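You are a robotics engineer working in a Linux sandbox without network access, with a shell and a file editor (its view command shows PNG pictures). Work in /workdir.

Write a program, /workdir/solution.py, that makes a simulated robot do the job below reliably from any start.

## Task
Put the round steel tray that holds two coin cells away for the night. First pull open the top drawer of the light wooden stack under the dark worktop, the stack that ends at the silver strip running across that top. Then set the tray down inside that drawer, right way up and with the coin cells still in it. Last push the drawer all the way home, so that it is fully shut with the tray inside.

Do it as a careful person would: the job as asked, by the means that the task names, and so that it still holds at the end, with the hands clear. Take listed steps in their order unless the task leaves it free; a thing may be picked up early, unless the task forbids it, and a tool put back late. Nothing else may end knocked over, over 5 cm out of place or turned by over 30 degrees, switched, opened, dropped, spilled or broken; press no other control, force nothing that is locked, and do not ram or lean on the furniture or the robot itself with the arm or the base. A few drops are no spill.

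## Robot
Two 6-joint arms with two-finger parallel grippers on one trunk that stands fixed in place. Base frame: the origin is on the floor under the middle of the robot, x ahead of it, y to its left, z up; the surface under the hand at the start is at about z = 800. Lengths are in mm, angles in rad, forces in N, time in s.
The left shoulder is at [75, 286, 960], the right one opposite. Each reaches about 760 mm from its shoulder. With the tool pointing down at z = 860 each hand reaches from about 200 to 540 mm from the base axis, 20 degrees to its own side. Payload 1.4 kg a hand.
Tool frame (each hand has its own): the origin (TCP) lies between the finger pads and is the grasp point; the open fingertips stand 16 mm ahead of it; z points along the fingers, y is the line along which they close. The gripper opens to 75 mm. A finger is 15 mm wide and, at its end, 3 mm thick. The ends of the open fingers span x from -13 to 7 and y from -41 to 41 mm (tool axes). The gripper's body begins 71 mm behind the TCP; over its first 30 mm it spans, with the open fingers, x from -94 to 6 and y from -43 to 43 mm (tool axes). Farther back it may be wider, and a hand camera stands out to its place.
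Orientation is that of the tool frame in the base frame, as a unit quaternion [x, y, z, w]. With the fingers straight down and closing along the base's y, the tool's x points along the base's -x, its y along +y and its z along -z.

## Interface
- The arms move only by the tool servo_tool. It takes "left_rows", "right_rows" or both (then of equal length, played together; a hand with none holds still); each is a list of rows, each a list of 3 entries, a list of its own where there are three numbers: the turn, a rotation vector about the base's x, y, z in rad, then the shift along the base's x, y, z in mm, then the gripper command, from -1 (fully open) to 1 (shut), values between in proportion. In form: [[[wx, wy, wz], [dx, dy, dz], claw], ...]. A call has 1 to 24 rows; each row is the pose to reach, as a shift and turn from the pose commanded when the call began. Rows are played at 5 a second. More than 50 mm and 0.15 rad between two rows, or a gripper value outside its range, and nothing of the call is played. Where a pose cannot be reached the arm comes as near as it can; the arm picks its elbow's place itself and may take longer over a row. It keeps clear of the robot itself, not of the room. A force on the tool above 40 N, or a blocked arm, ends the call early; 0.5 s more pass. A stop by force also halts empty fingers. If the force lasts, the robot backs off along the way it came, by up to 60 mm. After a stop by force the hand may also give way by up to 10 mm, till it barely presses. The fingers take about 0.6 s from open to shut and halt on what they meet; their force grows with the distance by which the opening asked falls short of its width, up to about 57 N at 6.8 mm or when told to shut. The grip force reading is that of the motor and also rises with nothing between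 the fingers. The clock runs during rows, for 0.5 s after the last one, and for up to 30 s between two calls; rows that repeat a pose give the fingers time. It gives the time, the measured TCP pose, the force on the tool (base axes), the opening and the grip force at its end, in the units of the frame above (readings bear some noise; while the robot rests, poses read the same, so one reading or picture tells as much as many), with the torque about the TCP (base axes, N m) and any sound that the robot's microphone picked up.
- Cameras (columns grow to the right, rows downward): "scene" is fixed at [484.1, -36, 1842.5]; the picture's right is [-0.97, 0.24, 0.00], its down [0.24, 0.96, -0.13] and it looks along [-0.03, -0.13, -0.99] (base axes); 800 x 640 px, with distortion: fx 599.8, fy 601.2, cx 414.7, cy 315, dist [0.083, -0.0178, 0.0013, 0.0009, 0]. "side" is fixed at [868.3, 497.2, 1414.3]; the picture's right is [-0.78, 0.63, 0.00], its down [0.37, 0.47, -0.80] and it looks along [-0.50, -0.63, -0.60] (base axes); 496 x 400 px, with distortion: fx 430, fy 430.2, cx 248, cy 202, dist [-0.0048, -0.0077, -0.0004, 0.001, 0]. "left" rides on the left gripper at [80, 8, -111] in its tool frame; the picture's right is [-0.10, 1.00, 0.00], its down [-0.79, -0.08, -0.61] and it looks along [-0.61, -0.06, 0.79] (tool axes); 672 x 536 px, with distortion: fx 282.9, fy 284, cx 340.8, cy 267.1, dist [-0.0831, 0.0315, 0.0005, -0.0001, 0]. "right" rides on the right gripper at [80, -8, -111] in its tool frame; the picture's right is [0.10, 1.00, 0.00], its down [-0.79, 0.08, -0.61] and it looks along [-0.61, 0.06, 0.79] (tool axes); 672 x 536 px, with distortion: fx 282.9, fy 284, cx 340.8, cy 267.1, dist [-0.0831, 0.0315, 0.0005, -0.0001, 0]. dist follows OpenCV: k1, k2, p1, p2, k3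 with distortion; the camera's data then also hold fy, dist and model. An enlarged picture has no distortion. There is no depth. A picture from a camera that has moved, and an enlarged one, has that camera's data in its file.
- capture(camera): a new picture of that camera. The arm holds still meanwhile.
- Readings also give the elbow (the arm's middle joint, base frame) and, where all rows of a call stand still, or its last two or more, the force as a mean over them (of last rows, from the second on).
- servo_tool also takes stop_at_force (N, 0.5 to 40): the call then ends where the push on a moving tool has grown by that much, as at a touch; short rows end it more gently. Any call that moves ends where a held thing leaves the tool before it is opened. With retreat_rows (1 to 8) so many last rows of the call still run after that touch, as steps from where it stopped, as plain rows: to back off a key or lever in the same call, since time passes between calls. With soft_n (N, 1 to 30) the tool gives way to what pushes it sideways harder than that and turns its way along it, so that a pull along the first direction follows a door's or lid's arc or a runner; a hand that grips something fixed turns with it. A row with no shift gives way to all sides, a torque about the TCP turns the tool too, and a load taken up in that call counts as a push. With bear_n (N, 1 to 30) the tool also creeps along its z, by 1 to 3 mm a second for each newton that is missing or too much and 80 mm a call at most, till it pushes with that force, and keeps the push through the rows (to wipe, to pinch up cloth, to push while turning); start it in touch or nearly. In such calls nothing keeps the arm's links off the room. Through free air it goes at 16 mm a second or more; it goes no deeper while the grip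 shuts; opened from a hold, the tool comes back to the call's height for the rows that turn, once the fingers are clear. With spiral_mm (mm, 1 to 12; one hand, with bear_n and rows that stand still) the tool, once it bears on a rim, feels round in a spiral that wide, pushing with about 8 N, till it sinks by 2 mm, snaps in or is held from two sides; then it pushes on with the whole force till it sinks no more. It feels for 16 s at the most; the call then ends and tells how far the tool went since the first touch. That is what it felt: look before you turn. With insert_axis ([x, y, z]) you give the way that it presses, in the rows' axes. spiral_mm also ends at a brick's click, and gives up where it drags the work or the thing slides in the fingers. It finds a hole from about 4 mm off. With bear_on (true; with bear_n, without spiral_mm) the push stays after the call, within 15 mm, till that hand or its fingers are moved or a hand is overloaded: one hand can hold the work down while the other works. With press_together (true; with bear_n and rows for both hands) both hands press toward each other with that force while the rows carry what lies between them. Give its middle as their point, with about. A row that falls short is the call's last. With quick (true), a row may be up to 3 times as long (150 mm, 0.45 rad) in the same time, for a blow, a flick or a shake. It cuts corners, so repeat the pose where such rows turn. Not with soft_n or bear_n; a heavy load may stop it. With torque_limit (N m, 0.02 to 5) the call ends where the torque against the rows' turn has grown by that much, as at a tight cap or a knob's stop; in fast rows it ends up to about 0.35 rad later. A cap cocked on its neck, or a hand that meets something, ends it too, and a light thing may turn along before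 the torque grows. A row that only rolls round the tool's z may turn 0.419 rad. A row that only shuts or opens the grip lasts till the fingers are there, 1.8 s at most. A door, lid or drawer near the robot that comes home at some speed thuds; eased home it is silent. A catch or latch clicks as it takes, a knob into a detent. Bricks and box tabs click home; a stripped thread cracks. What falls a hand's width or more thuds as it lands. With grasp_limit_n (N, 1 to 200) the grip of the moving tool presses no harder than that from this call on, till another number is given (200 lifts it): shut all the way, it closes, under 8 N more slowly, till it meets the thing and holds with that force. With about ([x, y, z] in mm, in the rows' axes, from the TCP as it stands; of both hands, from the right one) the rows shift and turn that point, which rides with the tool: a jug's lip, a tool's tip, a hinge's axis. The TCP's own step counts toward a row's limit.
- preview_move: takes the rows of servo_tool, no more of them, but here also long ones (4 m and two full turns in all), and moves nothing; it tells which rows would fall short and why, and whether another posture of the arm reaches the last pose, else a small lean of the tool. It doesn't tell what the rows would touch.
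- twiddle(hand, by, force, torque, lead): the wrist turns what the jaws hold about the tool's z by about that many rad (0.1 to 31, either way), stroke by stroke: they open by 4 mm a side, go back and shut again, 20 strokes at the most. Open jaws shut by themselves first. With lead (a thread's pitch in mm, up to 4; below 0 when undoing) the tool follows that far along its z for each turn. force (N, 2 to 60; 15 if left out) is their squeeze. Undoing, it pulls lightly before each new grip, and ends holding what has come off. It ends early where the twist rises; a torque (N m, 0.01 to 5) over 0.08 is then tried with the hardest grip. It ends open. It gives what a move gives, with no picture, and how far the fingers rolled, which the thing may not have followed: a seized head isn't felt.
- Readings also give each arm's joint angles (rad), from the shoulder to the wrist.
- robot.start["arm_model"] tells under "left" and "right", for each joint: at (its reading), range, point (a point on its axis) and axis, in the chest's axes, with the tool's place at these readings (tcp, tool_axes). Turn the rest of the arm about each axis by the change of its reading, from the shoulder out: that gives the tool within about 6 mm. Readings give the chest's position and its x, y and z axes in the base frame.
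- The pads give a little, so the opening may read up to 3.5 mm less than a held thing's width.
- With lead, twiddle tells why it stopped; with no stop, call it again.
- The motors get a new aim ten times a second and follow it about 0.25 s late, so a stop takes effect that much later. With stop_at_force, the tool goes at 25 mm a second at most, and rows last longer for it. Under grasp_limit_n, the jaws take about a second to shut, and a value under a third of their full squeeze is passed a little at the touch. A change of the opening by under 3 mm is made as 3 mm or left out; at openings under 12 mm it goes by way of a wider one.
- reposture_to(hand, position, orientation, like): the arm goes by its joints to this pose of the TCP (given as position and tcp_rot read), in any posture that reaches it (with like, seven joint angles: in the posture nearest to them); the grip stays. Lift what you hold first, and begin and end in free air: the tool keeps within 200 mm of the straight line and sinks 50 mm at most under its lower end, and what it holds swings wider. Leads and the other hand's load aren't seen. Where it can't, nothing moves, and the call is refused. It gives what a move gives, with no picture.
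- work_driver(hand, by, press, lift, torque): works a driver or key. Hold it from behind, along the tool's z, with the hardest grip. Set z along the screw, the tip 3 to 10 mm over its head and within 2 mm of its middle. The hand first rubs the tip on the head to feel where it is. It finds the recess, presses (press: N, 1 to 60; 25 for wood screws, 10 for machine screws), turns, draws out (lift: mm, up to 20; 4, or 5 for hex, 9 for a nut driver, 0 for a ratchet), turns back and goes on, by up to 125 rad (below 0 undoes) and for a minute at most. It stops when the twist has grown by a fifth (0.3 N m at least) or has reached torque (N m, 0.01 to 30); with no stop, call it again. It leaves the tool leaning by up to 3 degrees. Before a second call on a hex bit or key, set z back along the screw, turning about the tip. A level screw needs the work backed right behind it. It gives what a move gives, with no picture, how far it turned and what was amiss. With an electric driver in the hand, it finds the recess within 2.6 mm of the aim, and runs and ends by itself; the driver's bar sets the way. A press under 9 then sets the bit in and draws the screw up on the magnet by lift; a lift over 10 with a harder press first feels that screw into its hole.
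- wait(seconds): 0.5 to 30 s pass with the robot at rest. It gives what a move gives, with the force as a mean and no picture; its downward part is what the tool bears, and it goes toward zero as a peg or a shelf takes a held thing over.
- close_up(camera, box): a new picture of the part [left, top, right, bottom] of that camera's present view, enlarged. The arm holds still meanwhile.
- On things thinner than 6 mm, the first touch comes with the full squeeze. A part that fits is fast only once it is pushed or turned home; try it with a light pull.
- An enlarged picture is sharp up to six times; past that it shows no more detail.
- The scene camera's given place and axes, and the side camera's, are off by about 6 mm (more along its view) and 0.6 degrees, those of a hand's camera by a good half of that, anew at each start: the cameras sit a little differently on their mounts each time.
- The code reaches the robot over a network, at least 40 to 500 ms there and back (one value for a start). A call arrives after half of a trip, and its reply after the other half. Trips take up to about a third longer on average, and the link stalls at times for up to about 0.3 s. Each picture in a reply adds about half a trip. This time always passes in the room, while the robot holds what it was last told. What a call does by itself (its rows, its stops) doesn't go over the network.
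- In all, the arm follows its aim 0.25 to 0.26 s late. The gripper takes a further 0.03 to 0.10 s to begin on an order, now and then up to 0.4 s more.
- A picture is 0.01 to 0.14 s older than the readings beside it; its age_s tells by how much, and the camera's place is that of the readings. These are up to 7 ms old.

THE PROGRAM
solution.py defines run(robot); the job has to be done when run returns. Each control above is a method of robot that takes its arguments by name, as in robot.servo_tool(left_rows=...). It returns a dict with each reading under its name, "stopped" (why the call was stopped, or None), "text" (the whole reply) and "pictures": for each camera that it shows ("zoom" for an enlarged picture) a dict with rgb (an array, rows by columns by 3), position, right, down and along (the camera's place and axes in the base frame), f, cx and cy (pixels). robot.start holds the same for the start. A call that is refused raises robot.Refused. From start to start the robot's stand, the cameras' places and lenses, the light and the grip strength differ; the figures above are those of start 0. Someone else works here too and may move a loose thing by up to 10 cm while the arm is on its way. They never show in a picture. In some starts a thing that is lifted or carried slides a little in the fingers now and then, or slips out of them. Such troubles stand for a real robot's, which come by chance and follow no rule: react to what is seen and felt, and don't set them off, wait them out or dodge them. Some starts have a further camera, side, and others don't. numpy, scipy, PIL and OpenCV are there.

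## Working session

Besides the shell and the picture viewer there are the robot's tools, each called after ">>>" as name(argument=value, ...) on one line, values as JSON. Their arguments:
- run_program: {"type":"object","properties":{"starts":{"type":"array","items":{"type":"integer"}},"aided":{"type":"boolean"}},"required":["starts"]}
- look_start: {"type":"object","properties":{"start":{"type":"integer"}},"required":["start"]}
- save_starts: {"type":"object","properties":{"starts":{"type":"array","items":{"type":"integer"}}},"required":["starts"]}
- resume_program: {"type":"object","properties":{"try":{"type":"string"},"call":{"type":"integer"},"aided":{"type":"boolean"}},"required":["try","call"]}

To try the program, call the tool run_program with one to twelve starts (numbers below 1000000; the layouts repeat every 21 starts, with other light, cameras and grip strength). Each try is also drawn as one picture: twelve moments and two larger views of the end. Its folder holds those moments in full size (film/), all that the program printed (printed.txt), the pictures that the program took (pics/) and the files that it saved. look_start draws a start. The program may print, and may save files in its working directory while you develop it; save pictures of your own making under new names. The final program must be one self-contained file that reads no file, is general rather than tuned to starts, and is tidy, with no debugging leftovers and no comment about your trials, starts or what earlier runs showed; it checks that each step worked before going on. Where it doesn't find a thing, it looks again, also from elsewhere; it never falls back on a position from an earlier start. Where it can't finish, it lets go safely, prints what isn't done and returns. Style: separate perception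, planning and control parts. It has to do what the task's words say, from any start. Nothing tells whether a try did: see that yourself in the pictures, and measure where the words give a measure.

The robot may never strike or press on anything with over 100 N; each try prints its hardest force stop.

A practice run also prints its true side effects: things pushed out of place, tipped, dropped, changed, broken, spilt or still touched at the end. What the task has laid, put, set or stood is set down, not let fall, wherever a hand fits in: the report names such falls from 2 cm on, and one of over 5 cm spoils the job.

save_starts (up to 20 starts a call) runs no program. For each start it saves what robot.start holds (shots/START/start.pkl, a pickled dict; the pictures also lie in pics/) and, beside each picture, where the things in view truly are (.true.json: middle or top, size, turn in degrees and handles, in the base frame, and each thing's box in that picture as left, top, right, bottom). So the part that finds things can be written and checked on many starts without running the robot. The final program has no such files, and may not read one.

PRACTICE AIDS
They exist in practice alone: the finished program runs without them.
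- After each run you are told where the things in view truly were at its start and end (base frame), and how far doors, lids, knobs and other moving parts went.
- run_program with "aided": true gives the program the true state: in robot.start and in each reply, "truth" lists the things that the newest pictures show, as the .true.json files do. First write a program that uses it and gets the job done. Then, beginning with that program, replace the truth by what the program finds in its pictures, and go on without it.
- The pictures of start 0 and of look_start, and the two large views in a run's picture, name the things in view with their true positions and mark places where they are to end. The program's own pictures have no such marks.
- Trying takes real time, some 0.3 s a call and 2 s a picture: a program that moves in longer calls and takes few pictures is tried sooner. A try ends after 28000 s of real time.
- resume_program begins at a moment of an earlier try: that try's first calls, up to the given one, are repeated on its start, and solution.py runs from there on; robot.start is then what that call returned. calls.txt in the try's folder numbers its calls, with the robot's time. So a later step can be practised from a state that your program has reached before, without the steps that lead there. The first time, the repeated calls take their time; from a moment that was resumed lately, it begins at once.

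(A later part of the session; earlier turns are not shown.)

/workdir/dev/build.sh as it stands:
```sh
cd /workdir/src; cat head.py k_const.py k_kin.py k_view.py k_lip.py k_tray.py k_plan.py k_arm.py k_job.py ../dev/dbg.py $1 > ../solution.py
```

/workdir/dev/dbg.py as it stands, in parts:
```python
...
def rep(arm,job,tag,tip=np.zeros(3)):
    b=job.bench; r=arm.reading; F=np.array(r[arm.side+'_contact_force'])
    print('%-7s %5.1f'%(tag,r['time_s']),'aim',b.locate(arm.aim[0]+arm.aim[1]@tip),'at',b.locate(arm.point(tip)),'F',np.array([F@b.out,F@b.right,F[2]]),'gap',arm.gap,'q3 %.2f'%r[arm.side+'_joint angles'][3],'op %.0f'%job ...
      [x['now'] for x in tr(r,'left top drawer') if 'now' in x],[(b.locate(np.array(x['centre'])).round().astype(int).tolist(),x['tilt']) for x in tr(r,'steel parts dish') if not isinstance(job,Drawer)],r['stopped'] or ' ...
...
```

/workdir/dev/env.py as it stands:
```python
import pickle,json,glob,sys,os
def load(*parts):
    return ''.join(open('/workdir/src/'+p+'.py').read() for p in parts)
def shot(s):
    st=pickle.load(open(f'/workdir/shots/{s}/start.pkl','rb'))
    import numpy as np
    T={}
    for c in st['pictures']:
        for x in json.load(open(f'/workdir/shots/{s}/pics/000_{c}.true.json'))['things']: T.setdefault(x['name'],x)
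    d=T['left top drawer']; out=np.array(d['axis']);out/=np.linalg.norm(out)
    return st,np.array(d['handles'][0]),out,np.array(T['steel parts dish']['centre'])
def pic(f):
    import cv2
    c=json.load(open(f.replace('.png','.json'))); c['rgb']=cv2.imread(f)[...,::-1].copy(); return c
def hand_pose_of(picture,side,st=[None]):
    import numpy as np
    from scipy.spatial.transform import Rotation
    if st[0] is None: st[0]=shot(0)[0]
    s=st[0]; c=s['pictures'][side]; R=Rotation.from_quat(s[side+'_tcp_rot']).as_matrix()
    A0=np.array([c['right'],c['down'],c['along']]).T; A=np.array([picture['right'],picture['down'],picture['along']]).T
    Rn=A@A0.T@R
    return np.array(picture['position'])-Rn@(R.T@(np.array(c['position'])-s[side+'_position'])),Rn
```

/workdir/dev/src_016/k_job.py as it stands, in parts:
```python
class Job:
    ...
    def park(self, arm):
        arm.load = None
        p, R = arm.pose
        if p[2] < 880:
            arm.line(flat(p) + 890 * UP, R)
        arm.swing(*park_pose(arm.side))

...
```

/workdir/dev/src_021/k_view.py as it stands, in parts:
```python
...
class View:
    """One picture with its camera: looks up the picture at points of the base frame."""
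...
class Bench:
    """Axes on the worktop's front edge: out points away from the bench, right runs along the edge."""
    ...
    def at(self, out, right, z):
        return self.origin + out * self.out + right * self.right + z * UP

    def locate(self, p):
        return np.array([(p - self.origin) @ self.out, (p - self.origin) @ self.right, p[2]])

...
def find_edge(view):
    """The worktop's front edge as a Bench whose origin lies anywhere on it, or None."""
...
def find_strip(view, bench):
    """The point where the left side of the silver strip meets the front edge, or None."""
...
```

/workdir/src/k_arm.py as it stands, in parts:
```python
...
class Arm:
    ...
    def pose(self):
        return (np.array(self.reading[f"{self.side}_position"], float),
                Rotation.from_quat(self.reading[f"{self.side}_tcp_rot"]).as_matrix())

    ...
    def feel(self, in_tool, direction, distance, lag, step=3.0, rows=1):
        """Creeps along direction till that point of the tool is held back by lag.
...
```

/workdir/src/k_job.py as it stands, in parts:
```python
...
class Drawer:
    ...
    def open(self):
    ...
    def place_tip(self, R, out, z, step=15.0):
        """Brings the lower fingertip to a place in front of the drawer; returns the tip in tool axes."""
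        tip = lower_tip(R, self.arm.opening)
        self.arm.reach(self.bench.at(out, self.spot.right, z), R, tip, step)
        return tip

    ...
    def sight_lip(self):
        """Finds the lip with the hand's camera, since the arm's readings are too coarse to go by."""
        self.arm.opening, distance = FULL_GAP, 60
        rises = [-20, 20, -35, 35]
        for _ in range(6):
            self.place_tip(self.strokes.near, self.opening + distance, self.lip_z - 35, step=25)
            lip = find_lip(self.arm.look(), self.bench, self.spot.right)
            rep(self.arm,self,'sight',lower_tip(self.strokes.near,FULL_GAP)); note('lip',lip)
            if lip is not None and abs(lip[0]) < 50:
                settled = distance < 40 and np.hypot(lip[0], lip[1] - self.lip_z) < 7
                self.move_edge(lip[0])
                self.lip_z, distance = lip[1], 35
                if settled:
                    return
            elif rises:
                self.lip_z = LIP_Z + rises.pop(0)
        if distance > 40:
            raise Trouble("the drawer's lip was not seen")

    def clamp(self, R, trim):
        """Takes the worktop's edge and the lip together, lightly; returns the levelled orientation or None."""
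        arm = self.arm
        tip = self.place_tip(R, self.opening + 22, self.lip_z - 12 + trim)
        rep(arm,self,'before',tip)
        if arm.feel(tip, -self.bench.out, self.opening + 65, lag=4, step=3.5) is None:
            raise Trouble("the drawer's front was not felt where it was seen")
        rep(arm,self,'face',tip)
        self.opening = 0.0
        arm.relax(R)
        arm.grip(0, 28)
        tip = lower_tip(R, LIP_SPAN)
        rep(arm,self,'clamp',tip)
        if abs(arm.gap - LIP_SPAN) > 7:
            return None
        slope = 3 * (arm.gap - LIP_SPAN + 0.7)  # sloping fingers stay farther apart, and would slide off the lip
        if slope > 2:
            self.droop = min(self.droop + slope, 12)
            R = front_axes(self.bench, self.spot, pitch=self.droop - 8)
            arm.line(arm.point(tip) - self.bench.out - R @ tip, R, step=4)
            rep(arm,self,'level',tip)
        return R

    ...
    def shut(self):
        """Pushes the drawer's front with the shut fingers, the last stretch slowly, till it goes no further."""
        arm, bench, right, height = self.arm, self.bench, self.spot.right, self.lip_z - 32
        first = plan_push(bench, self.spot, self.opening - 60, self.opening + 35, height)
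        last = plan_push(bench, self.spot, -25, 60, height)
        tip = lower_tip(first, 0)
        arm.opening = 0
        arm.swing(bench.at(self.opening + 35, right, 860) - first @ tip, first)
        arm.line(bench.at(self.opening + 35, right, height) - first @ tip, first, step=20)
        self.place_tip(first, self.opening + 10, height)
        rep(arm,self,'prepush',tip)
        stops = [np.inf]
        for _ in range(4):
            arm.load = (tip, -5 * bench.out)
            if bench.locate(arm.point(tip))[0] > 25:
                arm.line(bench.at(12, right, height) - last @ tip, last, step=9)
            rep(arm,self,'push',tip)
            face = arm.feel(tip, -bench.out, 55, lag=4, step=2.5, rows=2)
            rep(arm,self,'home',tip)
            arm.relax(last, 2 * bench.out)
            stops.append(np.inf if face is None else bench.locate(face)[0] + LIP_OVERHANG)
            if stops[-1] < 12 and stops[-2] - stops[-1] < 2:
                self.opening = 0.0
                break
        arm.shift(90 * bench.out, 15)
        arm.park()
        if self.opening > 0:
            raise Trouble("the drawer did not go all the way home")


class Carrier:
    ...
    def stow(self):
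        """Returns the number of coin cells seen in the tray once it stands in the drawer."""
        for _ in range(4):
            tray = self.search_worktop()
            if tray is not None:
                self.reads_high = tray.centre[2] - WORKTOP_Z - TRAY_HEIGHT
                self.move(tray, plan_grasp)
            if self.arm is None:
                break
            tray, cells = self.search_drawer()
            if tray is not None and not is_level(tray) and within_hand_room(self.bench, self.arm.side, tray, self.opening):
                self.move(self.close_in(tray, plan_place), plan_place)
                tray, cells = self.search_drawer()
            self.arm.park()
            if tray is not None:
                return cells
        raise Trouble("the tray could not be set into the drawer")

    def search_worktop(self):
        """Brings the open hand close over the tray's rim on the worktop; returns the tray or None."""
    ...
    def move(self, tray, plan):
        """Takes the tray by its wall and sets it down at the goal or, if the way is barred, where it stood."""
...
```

View /tmp/m.png

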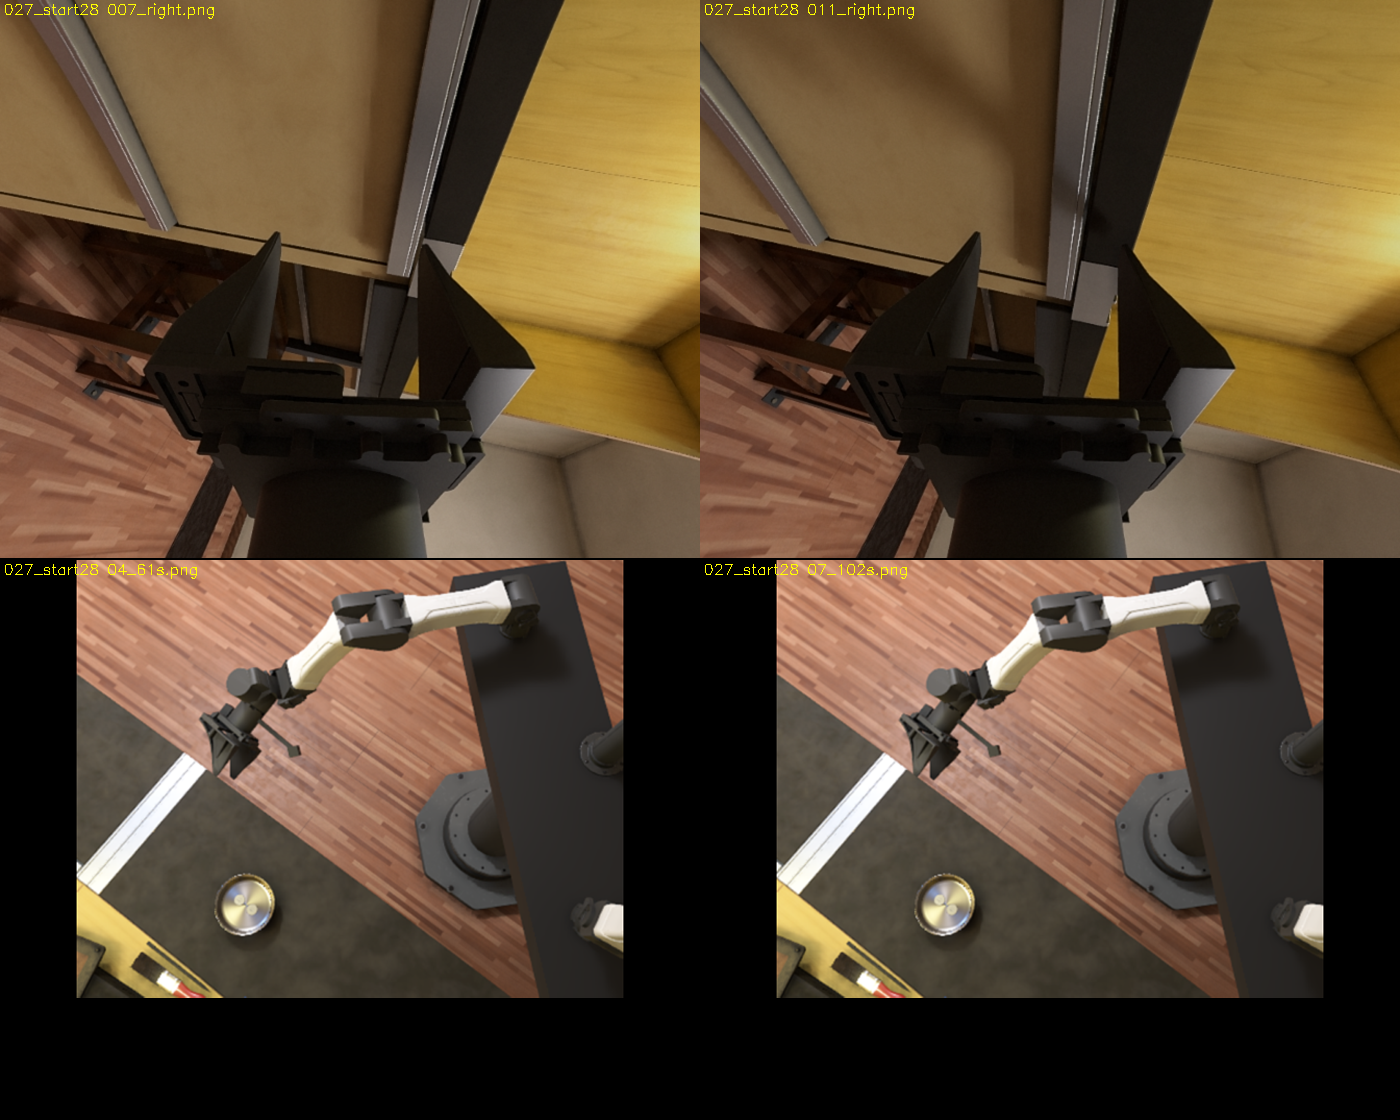

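```bash
cd /workdir; python3 dev/t_lip2.py 027 28; python3 - <<'E'
import sys; sys.path.insert(0,'/workdir/dev')
from env import *
DBG=[]
exec(load('head','k_const','k_kin','k_view','k_lip'))
st,Hd,out,dish=shot(28); b=Bench(Hd+(2-12)*out,out)
P=pic('/workdir/runs/027_start28/pics/003_scene.png'); v=View(P); e=find_edge(v); c=find_strip(v,e)
B=Bench(c-190*e.right,e.out); print(b.locate(B.origin),np.degrees(np.arcsin(B.out@b.right)), b.locate(B.at(0,150,0)))
for n in ('007','011','026','030'):
    P=pic(f'/workdir/runs/027_start28/pics/{n}_right.png'); p,R=hand_pose_of(P,'right'); print(b.locate(np.array(P['position'])), b.locate(p+R@[0,37.5,16]), b.locate(p+R@[0,-37.5,16]),P['f'],P['cx'],P['cy'],P['dist'])
E
```

```text
07_right.png (np.float64(4.402536440128042), np.float64(770.6437405225679)) [(array([1.79095421e-02, 7.68171777e+02]), 84, array([52.21068281, 52.32131216, 52.43282181, 52.52744895, 52.61654133]))]
11_right.png (np.float64(2.7476788039024336), np.float64(768.7075974478288)) [(array([1.54748633e-02, 7.66029755e+02]), 64, array([51.88009635, 51.99407947, 52.10939242, 52.20424431, 52.31096512]))]
26_right.png (np.float64(2.7125558402786205), np.float64(771.5853011302319)) [(array([1.99667093e-02, 7.68473533e+02]), 81, array([51.72114421, 51.83179338, 51.93079466, 52.02979594, 52.12214293]))]
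30_right.png (np.float64(3.0287601840523934), np.float64(771.01092384501)) [(array([1.73077497e-02, 7.68218655e+02]), 69, array([51.99614654, 52.08595287, 52.17364945, 52.27922374, 52.39614654]))]
46_right.png (np.float64(3.2599397774664776), np.float64(771.4481192896036)) [(array([1.89417875e-02, 7.68397123e+02]), 80, array([51.89501641, 52.00638149, 52.11774656, 52.21036558, 52.30592066]))]
51_right.png (np.float64(2.762613651506805), np.float64(770.9131909405503)) [(array([1.64064547e-02, 7.68259594e+02]), 68, array([51.89237743, 52.00210225, 52.09135868, 52.17280875, 52.27437002]))]
[10.1806185   7.34592852  0.        ] 0.5417672371708095 [  8.76229633 157.33922291   0.        ]
[174.33161595  56.99280656 760.7       ] [ 57.22943375 157.31109597 787.36927512] [ 67.33661279 155.50688202 713.07308096] 282.9 340.8 267.1 [-0.0831, 0.0315, 0.0005, -0.0001, 0]
[143.71389232  59.32625894 785.6       ] [ 26.31319255 159.13757227 812.76380973] [ 36.42768846 157.73913957 738.45325963] 282.9 340.8 267.1 [-0.0831, 0.0315, 0.0005, -0.0001, 0]
[169.02831509  57.62920267 776.9       ] [ 51.91546284 158.5928784  800.93129494] [ 63.03759863 156.00899312 726.80474951] 282.9 340.8 267.1 [-0.0831, 0.0315, 0.0005, -0.0001, 0]
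[145.26952724  56.35641046 778.6       ] [ 27.60551618 156.90460554 801.49963267] [ 39.168651   154.04441162 727.45056326] 282.9 340.8 267.1 [-0.0831, 0.0315, 0.0005, -0.0001, 0]
```

View /workdir/pics/m.png

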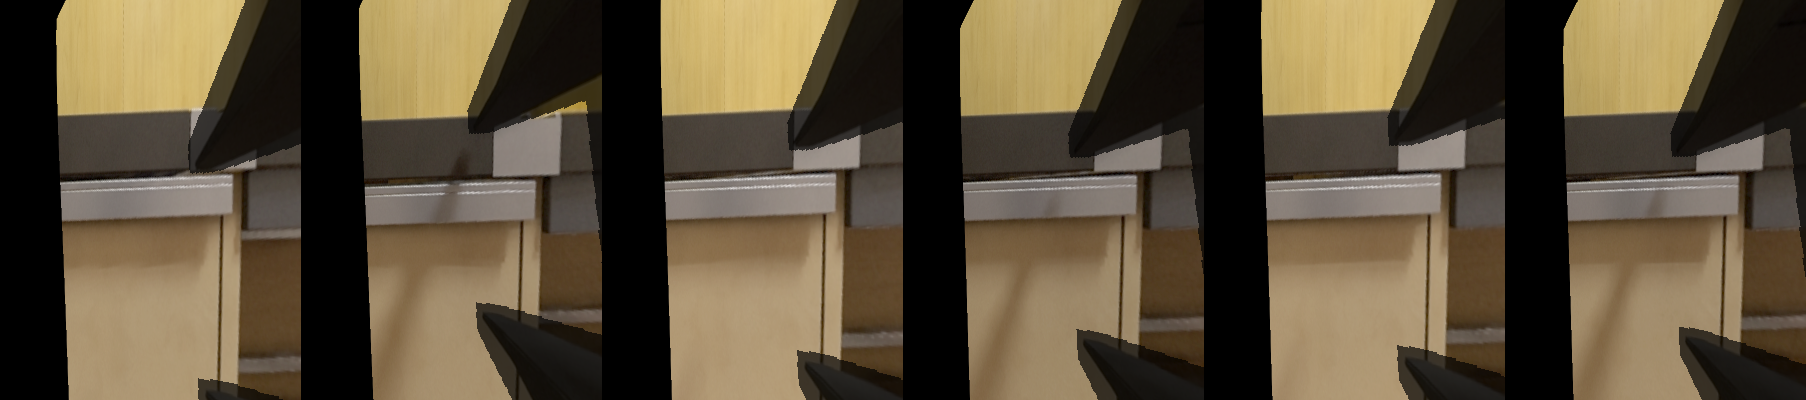

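```bash
cd /workdir; cp -r src dev/src_027; python3 - <<'E'
import re
p='/workdir/src/k_job.py'; s=open(p).read()
s=s.replace("""        tip = self.place_tip(R, self.opening + 22, self.lip_z - 12 + trim)
        rep(arm,self,'before',tip)
        if arm.feel(tip, -self.bench.out, self.opening + 65, lag=4, step=3.5) is None:""",
"""        tip = self.place_tip(R, self.opening + 38, self.lip_z - 12 + trim)
        rep(arm,self,'before',tip)
        if arm.feel(tip, -self.bench.out, self.opening + 80, lag=4, step=3.5) is None:""")
s=s.replace("face = arm.feel(tip, -bench.out, 55, lag=4, step=2.5, rows=2)","face = arm.feel(tip, -bench.out, 55, lag=4, step=1.5, rows=2)")
s=s.replace("""                self.move(tray, plan_grasp)
            if self.arm is None:
                break
""","""                self.move(tray, plan_grasp)
                if self.bench.locate(self.arm.pose[0])[0] < 0:  # it has not got past the worktop's edge
                    self.arm.park()
                    continue
            if self.arm is None:
                break
""")
s=s.replace("""        for _ in range(4):
            tray = self.search_worktop()""","""        for _ in range(6):
            tray = self.search_worktop()""")
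open(p,'w').write(s)
E
sh dev/build.sh; grep -h -A40 "^prepush" runs/02[67]_start*/log.txt | grep -v prepush | awk '/^push/{printf "\n"} /feel/{printf "%s/%s ", $4,$6} /^home/{printf " => %s %s %s", $0 ~ /stopped/ ? "STOP":"", "", ""}' | cut -c1-200
```

```text
1.2/8.6 1.7/11.2 1.3/13.6 1.6/8.6 1.6/10.4 1.3/13.6 1.1/11.0 1.3/10.0 1.0/5.2 0.7/10.3 2.8/14.3 4.8/18.2  =>   
-0.6/15.6 1.6/18.7 3.4/21.4 5.3/22.3  =>   
0.0/8.3 1.2/8.4 0.6/11.3 1.2/10.4 0.0/8.6 1.8/9.6 1.2/9.2 0.8/8.8 1.4/9.6 0.9/8.6 3.0/14.9 5.2/21.0  =>   
-1.4/12.9 1.0/14.9 3.4/22.5 5.3/21.9  =>   
0.1/5.6 -0.6/9.2 0.3/8.3 1.3/8.6 0.3/9.8 0.1/8.3 0.5/8.1 -0.7/9.5 1.1/14.3 3.4/16.4 5.6/17.5  =>   
-0.2/10.1 1.8/14.9 4.0/17.9 6.2/20.4  =>   
-0.5/8.3 -0.3/8.6 -0.9/8.4 -1.7/11.7 -0.9/8.5 -1.3/9.0 -1.3/4.3 -0.6/8.6 -0.4/8.8 0.3/13.6 2.7/14.5 5.0/17.4  =>   
-1.4/11.1 0.9/14.0 3.3/15.7 5.6/16.9  =>   
0.6/8.3 0.4/9.2 -0.4/7.8 0.0/7.8 -0.2/8.2 0.1/8.7 -0.7/9.5 -0.9/7.6 -0.8/8.3 -0.4/15.5 2.0/10.3 4.4/14.7  =>   
-0.6/11.8 1.7/13.6 4.1/14.4  =>   
0.6/10.6 1.2/8.0 0.6/9.7 0.9/6.7 2.0/9.0 2.1/9.5 1.9/8.6 1.6/14.1 3.8/14.9 6.3/16.4  =>   
1.0/13.7 3.5/16.2 5.8/18.9  =>   
0.0/8.8 -0.8/9.7 -1.4/7.6 -0.7/6.4 0.3/7.0 0.2/9.0 0.2/8.7 0.2/8.5 0.8/11.9 1.4/13.2 3.6/15.0 5.8/19.4  =>   
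-1.6/13.1 0.9/14.6 3.2/16.6 5.2/22.3  =>   
0.4/6.9 0.3/10.8 0.8/8.0 0.7/11.6 0.2/8.5 0.3/11.0 0.1/9.9 0.7/8.3 0.2/8.8 -0.4/10.7 1.7/13.5 3.8/16.0 5.8/18.6  =>   
0.9/11.9 3.0/17.0 5.5/22.1  =>   
-0.3/10.7 -0.7/9.1 0.1/9.9 -0.6/11.0 -0.7/9.1 -0.1/9.3 0.4/9.5 -0.1/14.3 0.0/13.0 -0.0/9.7 -0.6/11.5 1.7/21.8 3.6/25.5  =>   
0.9/10.8 2.8/24.0  =>   
1.2/8.4 0.1/8.7 0.5/9.2 0.6/8.7 0.5/8.3 1.6/8.2 1.6/9.0 0.9/8.8 0.6/8.7 2.8/15.7 5.0/16.4  =>   
0.5/13.7 2.9/17.4 5.1/18.0  =>   
-0.6/11.6 -0.9/7.1 0.0/8.9 -1.4/9.0 -1.0/8.7 -0.4/8.8 -0.7/8.9 -0.4/9.7 0.4/9.2 -0.4/9.1 0.9/12.1 3.1/16.0 5.4/17.3  =>   
0.1/10.6 2.5/14.9 4.7/15.5  =>   
0.5/9.9 -0.0/10.3 0.3/5.3 0.5/9.8 0.6/10.3 1.1/10.8 0.0/9.4 1.4/14.1 3.6/22.1 5.6/25.8  =>   
2.2/21.2 6.1/-1.9  => STOP  
0.1/8.2 -0.3/12.3 0.5/7.8 -0.3/9.8 0.8/8.7 0.9/9.5 1.0/9.1 0.9/9.0 -0.1/8.6 1.3/11.3 3.6/20.3 6.0/17.7  =>   
-0.2/9.4 2.1/12.7 4.1/7.7  =>   
-1.2/10.4 -0.6/8.3 -1.6/2.8 -1.0/10.0 -1.2/8.7 -1.5/9.5 -1.5/9.5 -1.1/9.1 -2.6/9.9 -1.1/13.2 1.2/15.6 3.4/20.7 5.7/22.6  =>   
-0.4/14.9 1.7/15.3 4.0/20.4  =>   
-0.1/13.8 -0.1/9.9 -0.1/8.8 0.3/9.3 -0.1/10.5 -0.2/9.0 0.2/9.0 0.3/9.5 0.5/10.3 0.5/10.3 1.9/20.2 3.9/18.9 5.9/22.4  =>   
-0.2/9.7 2.2/15.3 4.1/21.1  =>   
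```

>>> run_program(starts=[28,27,21,32,33,34,35,36,37,38,39], aided=true)

```text
start 28: the program ran to its end; ended at 218 s after 158 calls; force stops 0; side effects: none; picture: runs/028_start28/film.png
truly, at the start (base frame, mm): left top drawer middle [720.0, 156.0, 635.0], slid to 0.0 (shut 0.0, open 360.0); steel parts dish middle [672.0, 177.0, 815.0], turned -45.0 degrees; 480 GB drive middle [498.0, 654.0, 805.0], turned -41.0 degrees; 8 GB memory module middle [417.0, 728.0, 803.0], turned -51.0 degrees; antistatic pad middle [523.0, 679.0, 801.0], turned -45.0 degrees; far left top drawer middle [390.0, 486.0, 635.0], slid to 0.0 (shut 0.0, open 360.0); used 120 GB drive middle [587.0, 580.0, 805.0], turned 41.0 degrees; laptop battery pack middle [557.0, 741.0, 811.0], turned -43.0 degrees
truly, at the end (base frame, mm): left top drawer middle [720.0, 156.0, 635.0], slid to -0.0 (shut 0.0, open 360.0); steel parts dish middle [755.0, 130.0, 605.0], turned -59.0 degrees; 8 GB memory module middle [417.0, 728.0, 803.0], turned -51.0 degrees; 480 GB drive middle [498.0, 654.0, 805.0], turned -41.0 degrees; far left top drawer middle [390.0, 486.0, 635.0], slid to 0.0 (shut 0.0, open 360.0); antistatic pad middle [523.0, 679.0, 801.0], turned -45.0 degrees; used 120 GB drive middle [587.0, 580.0, 805.0], turned 41.0 degrees; laptop battery pack middle [557.0, 741.0, 811.0], turned -43.0 degrees
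truly, parts that move: left top drawer slides from 0 (shut) to 360 (open) mm: 0 at the start, 0 to 333.7 on the way, -0 at the end; far left top drawer slides from 0 (shut) to 360 (open) mm: 0 at the start, 0 to 0 on the way, 0 at the end; left second drawer slides from 0 (shut) to 360 (open) mm: 0 at the start, 0 to 0 on the way, 0 at the end
Not sure: both coin cells could not be made out in the tray

start 27: the program ran to its end; ended at 293 s after 209 calls; force stops 0; side effects: none; picture: runs/028_start27/film.png
truly, at the start (base frame, mm): left top drawer middle [687.0, -260.0, 635.0], slid to 0.0 (shut 0.0, open 360.0); steel parts dish middle [707.0, -212.0, 815.0], turned -135.0 degrees; cooling fan middle [370.0, -826.0, 814.0], turned to -0.0 degrees (shut 0.0, open 360.0)
truly, at the end (base frame, mm): left top drawer middle [687.0, -260.0, 635.0], slid to -0.0 (shut 0.0, open 360.0); steel parts dish middle [682.0, -273.0, 605.0], turned -94.0 degrees; cooling fan middle [370.0, -826.0, 814.0], turned to -0.0 degrees (shut 0.0, open 360.0); usb board middle [516.0, -762.0, 803.0], turned 84.0 degrees
truly, parts that move: left top drawer slides from 0 (shut) to 360 (open) mm: 0 at the start, 0 to 344.8 on the way, -0 at the end; cooling fan turns from 0 (shut) to 360 (open) degrees: -0 at the start, -0 to -0 on the way, -0 at the end; far left top drawer slides from 0 (shut) to 360 (open) mm: 0 at the start, 0 to 0 on the way, 0 at the end; left second drawer slides from 0 (shut) to 360 (open) mm: 0 at the start, 0 to 0 on the way, 0 at the end
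    ! right 129.1 stopped in row 6 (right hand): the held thing left the tool; the commanded pose is now the | []
    ! right 161.1 stopped in row 8 (right hand): the held thing left the tool; the commanded pose is now the | []

start 21: the program ran to its end; ended at 183 s after 145 calls; force stops 0; side effects: none; picture: runs/028_start21/film.png
truly, at the start (base frame, mm): left top drawer middle [687.0, -260.0, 635.0], slid to 0.0 (shut 0.0, open 360.0); steel parts dish middle [707.0, -212.0, 815.0], turned -135.0 degrees; cooling fan middle [370.0, -826.0, 814.0], turned to -0.0 degrees (shut 0.0, open 360.0)
truly, at the end (base frame, mm): left top drawer middle [687.0, -260.0, 635.0], slid to -0.0 (shut 0.0, open 360.0); steel parts dish middle [706.0, -274.0, 605.0], turned -103.0 degrees; cooling fan middle [370.0, -826.0, 814.0], turned to -0.0 degrees (shut 0.0, open 360.0)
truly, parts that move: left top drawer slides from 0 (shut) to 360 (open) mm: 0 at the start, 0 to 334.5 on the way, -0 at the end; cooling fan turns from 0 (shut) to 360 (open) degrees: -0 at the start, -0 to -0 on the way, -0 at the end; far left top drawer slides from 0 (shut) to 360 (open) mm: 0 at the start, 0 to 0 on the way, 0 at the end; left second drawer slides from 0 (shut) to 360 (open) mm: 0 at the start, 0 to 0 on the way, 0 at the end; old laptop lid turns from 0 (shut) to 130 (open) degrees: -0 at the start, -0 to -0 on the way, -0 at the end
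    ! left 82.3  | ["left hand out of reach, approached as far as the arm can: row 1 (row 1: the arm can't take that pose from this posture; short by 0.0 mm and 0.07 rad)"]
    ! left 166.6  | ['heard: thud']

start 32: the program ran to its end; ended at 198 s after 150 calls; force stops 0; side effects: none; picture: runs/028_start32/film.png
truly, at the start (base frame, mm): left top drawer middle [651.0, -225.0, 635.0], slid to 0.0 (shut 0.0, open 360.0); steel parts dish middle [672.0, -177.0, 815.0], turned -135.0 degrees; cooling fan middle [335.0, -791.0, 814.0], turned to -0.0 degrees (shut 0.0, open 360.0); usb board middle [480.0, -727.0, 803.0], turned 84.0 degrees; clock battery middle [433.0, -806.0, 819.0], turned -130.0 degrees; clock battery lead middle [425.0, -835.0, 818.0]
truly, at the end (base frame, mm): left top drawer middle [651.0, -225.0, 635.0], slid to -0.0 (shut 0.0, open 360.0); steel parts dish middle [648.0, -227.0, 605.0], turned -103.0 degrees; cooling fan middle [335.0, -791.0, 814.0], turned to -0.0 degrees (shut 0.0, open 360.0); usb board middle [480.0, -727.0, 803.0], turned 84.0 degrees; clock battery middle [433.0, -806.0, 819.0], turned -130.0 degrees; opened laptop middle [288.0, -897.0, 814.0], turned -130.0 degrees
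truly, parts that move: left top drawer slides from 0 (shut) to 360 (open) mm: 0 at the start, 0 to 345 on the way, -0 at the end; cooling fan turns from 0 (shut) to 360 (open) degrees: -0 at the start, -0 to -0 on the way, -0 at the end; far left top drawer slides from 0 (shut) to 360 (open) mm: 0 at the start, 0 to 0 on the way, 0 at the end; left second drawer slides from 0 (shut) to 360 (open) mm: 0 at the start, 0 to 0 on the way, 0 at the end; old laptop lid turns from 0 (shut) to 130 (open) degrees: -0 at the start, -0 to -0 on the way, -0 at the end
    ! left 177.2  | ['heard: thud']

start 33: the program ran to its end; ended at 216 s after 164 calls; force stops 0; side effects: none; picture: runs/028_start33/film.png
truly, at the start (base frame, mm): left top drawer middle [720.0, 156.0, 635.0], slid to 0.0 (shut 0.0, open 360.0); steel parts dish middle [672.0, 177.0, 815.0], turned -45.0 degrees; 480 GB drive middle [498.0, 654.0, 805.0], turned -41.0 degrees; 8 GB memory module middle [417.0, 728.0, 803.0], turned -51.0 degrees; far left top drawer middle [390.0, 486.0, 635.0], slid to 0.0 (shut 0.0, open 360.0); antistatic pad middle [523.0, 679.0, 801.0], turned -45.0 degrees; used 120 GB drive middle [587.0, 580.0, 805.0], turned 41.0 degrees; laptop battery pack middle [557.0, 741.0, 811.0], turned -43.0 degrees
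truly, at the end (base frame, mm): left top drawer middle [720.0, 156.0, 635.0], slid to -0.0 (shut 0.0, open 360.0); steel parts dish middle [747.0, 176.0, 605.0], turned -77.0 degrees; 8 GB memory module middle [417.0, 728.0, 803.0], turned -51.0 degrees; 480 GB drive middle [498.0, 654.0, 805.0], turned -41.0 degrees; far left top drawer middle [390.0, 486.0, 635.0], slid to 0.0 (shut 0.0, open 360.0); antistatic pad middle [523.0, 679.0, 801.0], turned -45.0 degrees; used 120 GB drive middle [587.0, 580.0, 805.0], turned 41.0 degrees
truly, parts that move: left top drawer slides from 0 (shut) to 360 (open) mm: 0 at the start, 0 to 346.1 on the way, -0 at the end; far left top drawer slides from 0 (shut) to 360 (open) mm: 0 at the start, 0 to 0 on the way, 0 at the end; left second drawer slides from 0 (shut) to 360 (open) mm: 0 at the start, 0 to 0 on the way, 0 at the end
    ! right 98.0  | ["right hand out of reach, approached as far as the arm can: row 1 (row 1: the arm can't take that pose from this posture; short by 0.0 mm and 0.105 rad)"]
    ! right 194.7  | ['heard: thud']

start 34: the program ran to its end; ended at 221 s after 151 calls; force stops 0; side effects: none; picture: runs/028_start34/film.png
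truly, at the start (base frame, mm): left top drawer middle [651.0, -225.0, 635.0], slid to 0.0 (shut 0.0, open 360.0); steel parts dish middle [672.0, -177.0, 815.0], turned -135.0 degrees; cooling fan middle [335.0, -791.0, 814.0], turned to -0.0 degrees (shut 0.0, open 360.0); usb board middle [480.0, -727.0, 803.0], turned 84.0 degrees; clock battery middle [433.0, -806.0, 819.0], turned -130.0 degrees
truly, at the end (base frame, mm): left top drawer middle [651.0, -225.0, 635.0], slid to -0.0 (shut 0.0, open 360.0); steel parts dish middle [659.0, -259.0, 605.0], turned -100.0 degrees; cooling fan middle [335.0, -791.0, 814.0], turned to -0.0 degrees (shut 0.0, open 360.0); usb board middle [480.0, -727.0, 803.0], turned 84.0 degrees; clock battery middle [433.0, -806.0, 819.0], turned -130.0 degrees
truly, parts that move: left top drawer slides from 0 (shut) to 360 (open) mm: 0 at the start, 0 to 342 on the way, -0 at the end; cooling fan turns from 0 (shut) to 360 (open) degrees: -0 at the start, -0 to -0 on the way, -0 at the end; far left top drawer slides from 0 (shut) to 360 (open) mm: 0 at the start, 0 to 0 on the way, 0 at the end; left second drawer slides from 0 (shut) to 360 (open) mm: 0 at the start, 0 to 0 on the way, 0 at the end
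    ! left 51.1  | ["left hand out of reach, approached as far as the arm can: row 1 (row 1: the arm can't take that pose from this posture; short by 0.0 mm and 0.052 rad)"]

start 35: the program ran to its end; ended at 248 s after 166 calls; force stops 0; side effects: none; picture: runs/028_start35/film.png
truly, at the start (base frame, mm): left top drawer middle [720.0, 156.0, 635.0], slid to 0.0 (shut 0.0, open 360.0); steel parts dish middle [672.0, 177.0, 815.0], turned -45.0 degrees; 480 GB drive middle [498.0, 654.0, 805.0], turned -41.0 degrees; 8 GB memory module middle [417.0, 728.0, 803.0], turned -51.0 degrees; antistatic pad middle [523.0, 679.0, 801.0], turned -45.0 degrees; used 120 GB drive middle [587.0, 580.0, 805.0], turned 41.0 degrees; far left top drawer middle [390.0, 486.0, 635.0], slid to 0.0 (shut 0.0, open 360.0)
truly, at the end (base frame, mm): left top drawer middle [720.0, 156.0, 635.0], slid to -0.0 (shut 0.0, open 360.0); steel parts dish middle [750.0, 164.0, 605.0], turned -68.0 degrees; 8 GB memory module middle [417.0, 728.0, 803.0], turned -51.0 degrees; 480 GB drive middle [498.0, 654.0, 805.0], turned -41.0 degrees; far left top drawer middle [390.0, 486.0, 635.0], slid to 0.0 (shut 0.0, open 360.0); antistatic pad middle [523.0, 679.0, 801.0], turned -45.0 degrees; used 120 GB drive middle [587.0, 580.0, 805.0], turned 41.0 degrees
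truly, parts that move: left top drawer slides from 0 (shut) to 360 (open) mm: 0 at the start, 0 to 341.1 on the way, -0 at the end; far left top drawer slides from 0 (shut) to 360 (open) mm: 0 at the start, 0 to 0 on the way, 0 at the end; left second drawer slides from 0 (shut) to 360 (open) mm: 0 at the start, 0 to 0 on the way, 0 at the end
Not sure: both coin cells could not be made out in the tray

start 36: the program ran to its end; ended at 209 s after 152 calls; force stops 0; side effects: none; picture: runs/028_start36/film.png
truly, at the start (base frame, mm): left top drawer middle [651.0, -225.0, 635.0], slid to 0.0 (shut 0.0, open 360.0); steel parts dish middle [672.0, -177.0, 815.0], turned -135.0 degrees; cooling fan middle [335.0, -791.0, 814.0], turned to -0.0 degrees (shut 0.0, open 360.0); usb board middle [480.0, -727.0, 803.0], turned 84.0 degrees; clock battery middle [434.0, -806.0, 819.0], turned -130.0 degrees; clock battery lead middle [425.0, -835.0, 818.0]; opened laptop middle [288.0, -897.0, 814.0], turned -130.0 degrees
truly, at the end (base frame, mm): left top drawer middle [651.0, -225.0, 635.0], slid to -0.0 (shut 0.0, open 360.0); steel parts dish middle [647.0, -225.0, 605.0], turned -95.0 degrees; cooling fan middle [335.0, -791.0, 814.0], turned to -0.0 degrees (shut 0.0, open 360.0); usb board middle [480.0, -727.0, 803.0], turned 84.0 degrees; clock battery middle [434.0, -806.0, 819.0], turned -130.0 degrees; opened laptop middle [288.0, -897.0, 814.0], turned -130.0 degrees
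truly, parts that move: left top drawer slides from 0 (shut) to 360 (open) mm: 0 at the start, 0 to 343.5 on the way, -0 at the end; cooling fan turns from 0 (shut) to 360 (open) degrees: -0 at the start, -0 to -0 on the way, -0 at the end; far left top drawer slides from 0 (shut) to 360 (open) mm: 0 at the start, 0 to 0 on the way, 0 at the end; left second drawer slides from 0 (shut) to 360 (open) mm: 0 at the start, 0 to 0 on the way, 0 at the end; old laptop lid turns from 0 (shut) to 130 (open) degrees: -0 at the start, -0 to -0 on the way, -0 at the end

start 37: the program ran to its end; ended at 235 s after 147 calls; force stops 0; side effects: none; picture: runs/028_start37/film.png
truly, at the start (base frame, mm): left top drawer middle [720.0, 156.0, 635.0], slid to 0.0 (shut 0.0, open 360.0); steel parts dish middle [672.0, 177.0, 815.0], turned -45.0 degrees; 480 GB drive middle [499.0, 654.0, 805.0], turned -41.0 degrees; 8 GB memory module middle [417.0, 728.0, 803.0], turned -51.0 degrees; far left top drawer middle [391.0, 485.0, 635.0], slid to 0.0 (shut 0.0, open 360.0); antistatic pad middle [523.0, 679.0, 801.0], turned -45.0 degrees; used 120 GB drive middle [587.0, 580.0, 805.0], turned 41.0 degrees; laptop battery pack middle [557.0, 741.0, 811.0], turned -43.0 degrees
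truly, at the end (base frame, mm): left top drawer middle [720.0, 156.0, 635.0], slid to -0.0 (shut 0.0, open 360.0); steel parts dish middle [755.0, 156.0, 605.0], turned -82.0 degrees; 8 GB memory module middle [417.0, 728.0, 803.0], turned -51.0 degrees; 480 GB drive middle [499.0, 654.0, 805.0], turned -41.0 degrees; far left top drawer middle [391.0, 485.0, 635.0], slid to 0.0 (shut 0.0, open 360.0); antistatic pad middle [523.0, 679.0, 801.0], turned -45.0 degrees; used 120 GB drive middle [587.0, 580.0, 805.0], turned 41.0 degrees
truly, parts that move: left top drawer slides from 0 (shut) to 360 (open) mm: 0 at the start, 0 to 343 on the way, -0 at the end; far left top drawer slides from 0 (shut) to 360 (open) mm: 0 at the start, 0 to 0 on the way, 0 at the end; left second drawer slides from 0 (shut) to 360 (open) mm: 0 at the start, 0 to 0 on the way, 0 at the end
    ! right 211.8  | ['heard: thud']

start 38: the program ran to its end; ended at 238 s after 174 calls; force stops 0; side effects: none; picture: runs/028_start38/film.png
truly, at the start (base frame, mm): left top drawer middle [651.0, -225.0, 635.0], slid to 0.0 (shut 0.0, open 360.0); steel parts dish middle [672.0, -177.0, 815.0], turned -135.0 degrees; cooling fan middle [335.0, -791.0, 814.0], turned to -0.0 degrees (shut 0.0, open 360.0); usb board middle [480.0, -727.0, 803.0], turned 84.0 degrees; clock battery middle [433.0, -806.0, 819.0], turned -130.0 degrees; clock battery lead middle [425.0, -835.0, 818.0]
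truly, at the end (base frame, mm): left top drawer middle [651.0, -225.0, 635.0], slid to -0.0 (shut 0.0, open 360.0); steel parts dish middle [638.0, -265.0, 605.0], turned -130.0 degrees; cooling fan middle [335.0, -791.0, 814.0], turned to -0.0 degrees (shut 0.0, open 360.0); usb board middle [480.0, -727.0, 803.0], turned 84.0 degrees; clock battery middle [433.0, -806.0, 819.0], turned -130.0 degrees
truly, parts that move: left top drawer slides from 0 (shut) to 360 (open) mm: 0 at the start, 0 to 344.1 on the way, -0 at the end; cooling fan turns from 0 (shut) to 360 (open) degrees: -0 at the start, -0 to -0 on the way, -0 at the end; far left top drawer slides from 0 (shut) to 360 (open) mm: 0 at the start, 0 to 0 on the way, 0 at the end; left second drawer slides from 0 (shut) to 360 (open) mm: 0 at the start, 0 to 0 on the way, 0 at the end; old laptop lid turns from 0 (shut) to 130 (open) degrees: -0 at the start, -0 to -0 on the way, -0 at the end
    ! right 120.0 stopped in row 6 (right hand): the held thing left the tool; the commanded pose is now the | []

start 39: the program ran to its end; ended at 241 s after 153 calls; force stops 0; side effects: none; picture: runs/028_start39/film.png
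truly, at the start (base frame, mm): left top drawer middle [651.0, -225.0, 635.0], slid to 0.0 (shut 0.0, open 360.0); steel parts dish middle [672.0, -177.0, 815.0], turned -135.0 degrees; coin cell middle [661.0, -187.0, 816.0], turned -135.0 degrees; coin cell middle [682.0, -166.0, 816.0], turned -135.0 degrees
truly, at the end (base frame, mm): left top drawer middle [651.0, -225.0, 635.0], slid to -0.0 (shut 0.0, open 360.0); steel parts dish middle [650.0, -247.0, 605.0], turned -100.0 degrees; cooling fan middle [335.0, -791.0, 814.0], turned to -0.0 degrees (shut 0.0, open 360.0); usb board middle [480.0, -727.0, 803.0], turned 84.0 degrees; clock battery middle [433.0, -806.0, 819.0], turned -130.0 degrees
truly, parts that move: left top drawer slides from 0 (shut) to 360 (open) mm: 0 at the start, 0 to 343.1 on the way, -0 at the end; cooling fan turns from 0 (shut) to 360 (open) degrees: -0 at the start, -0 to -0 on the way, -0 at the end; far left top drawer slides from 0 (shut) to 360 (open) mm: 0 at the start, 0 to 0 on the way, 0 at the end; left second drawer slides from 0 (shut) to 360 (open) mm: 0 at the start, 0 to 0 on the way, 0 at the end
    ! left 216.7  | ['heard: thud']
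```

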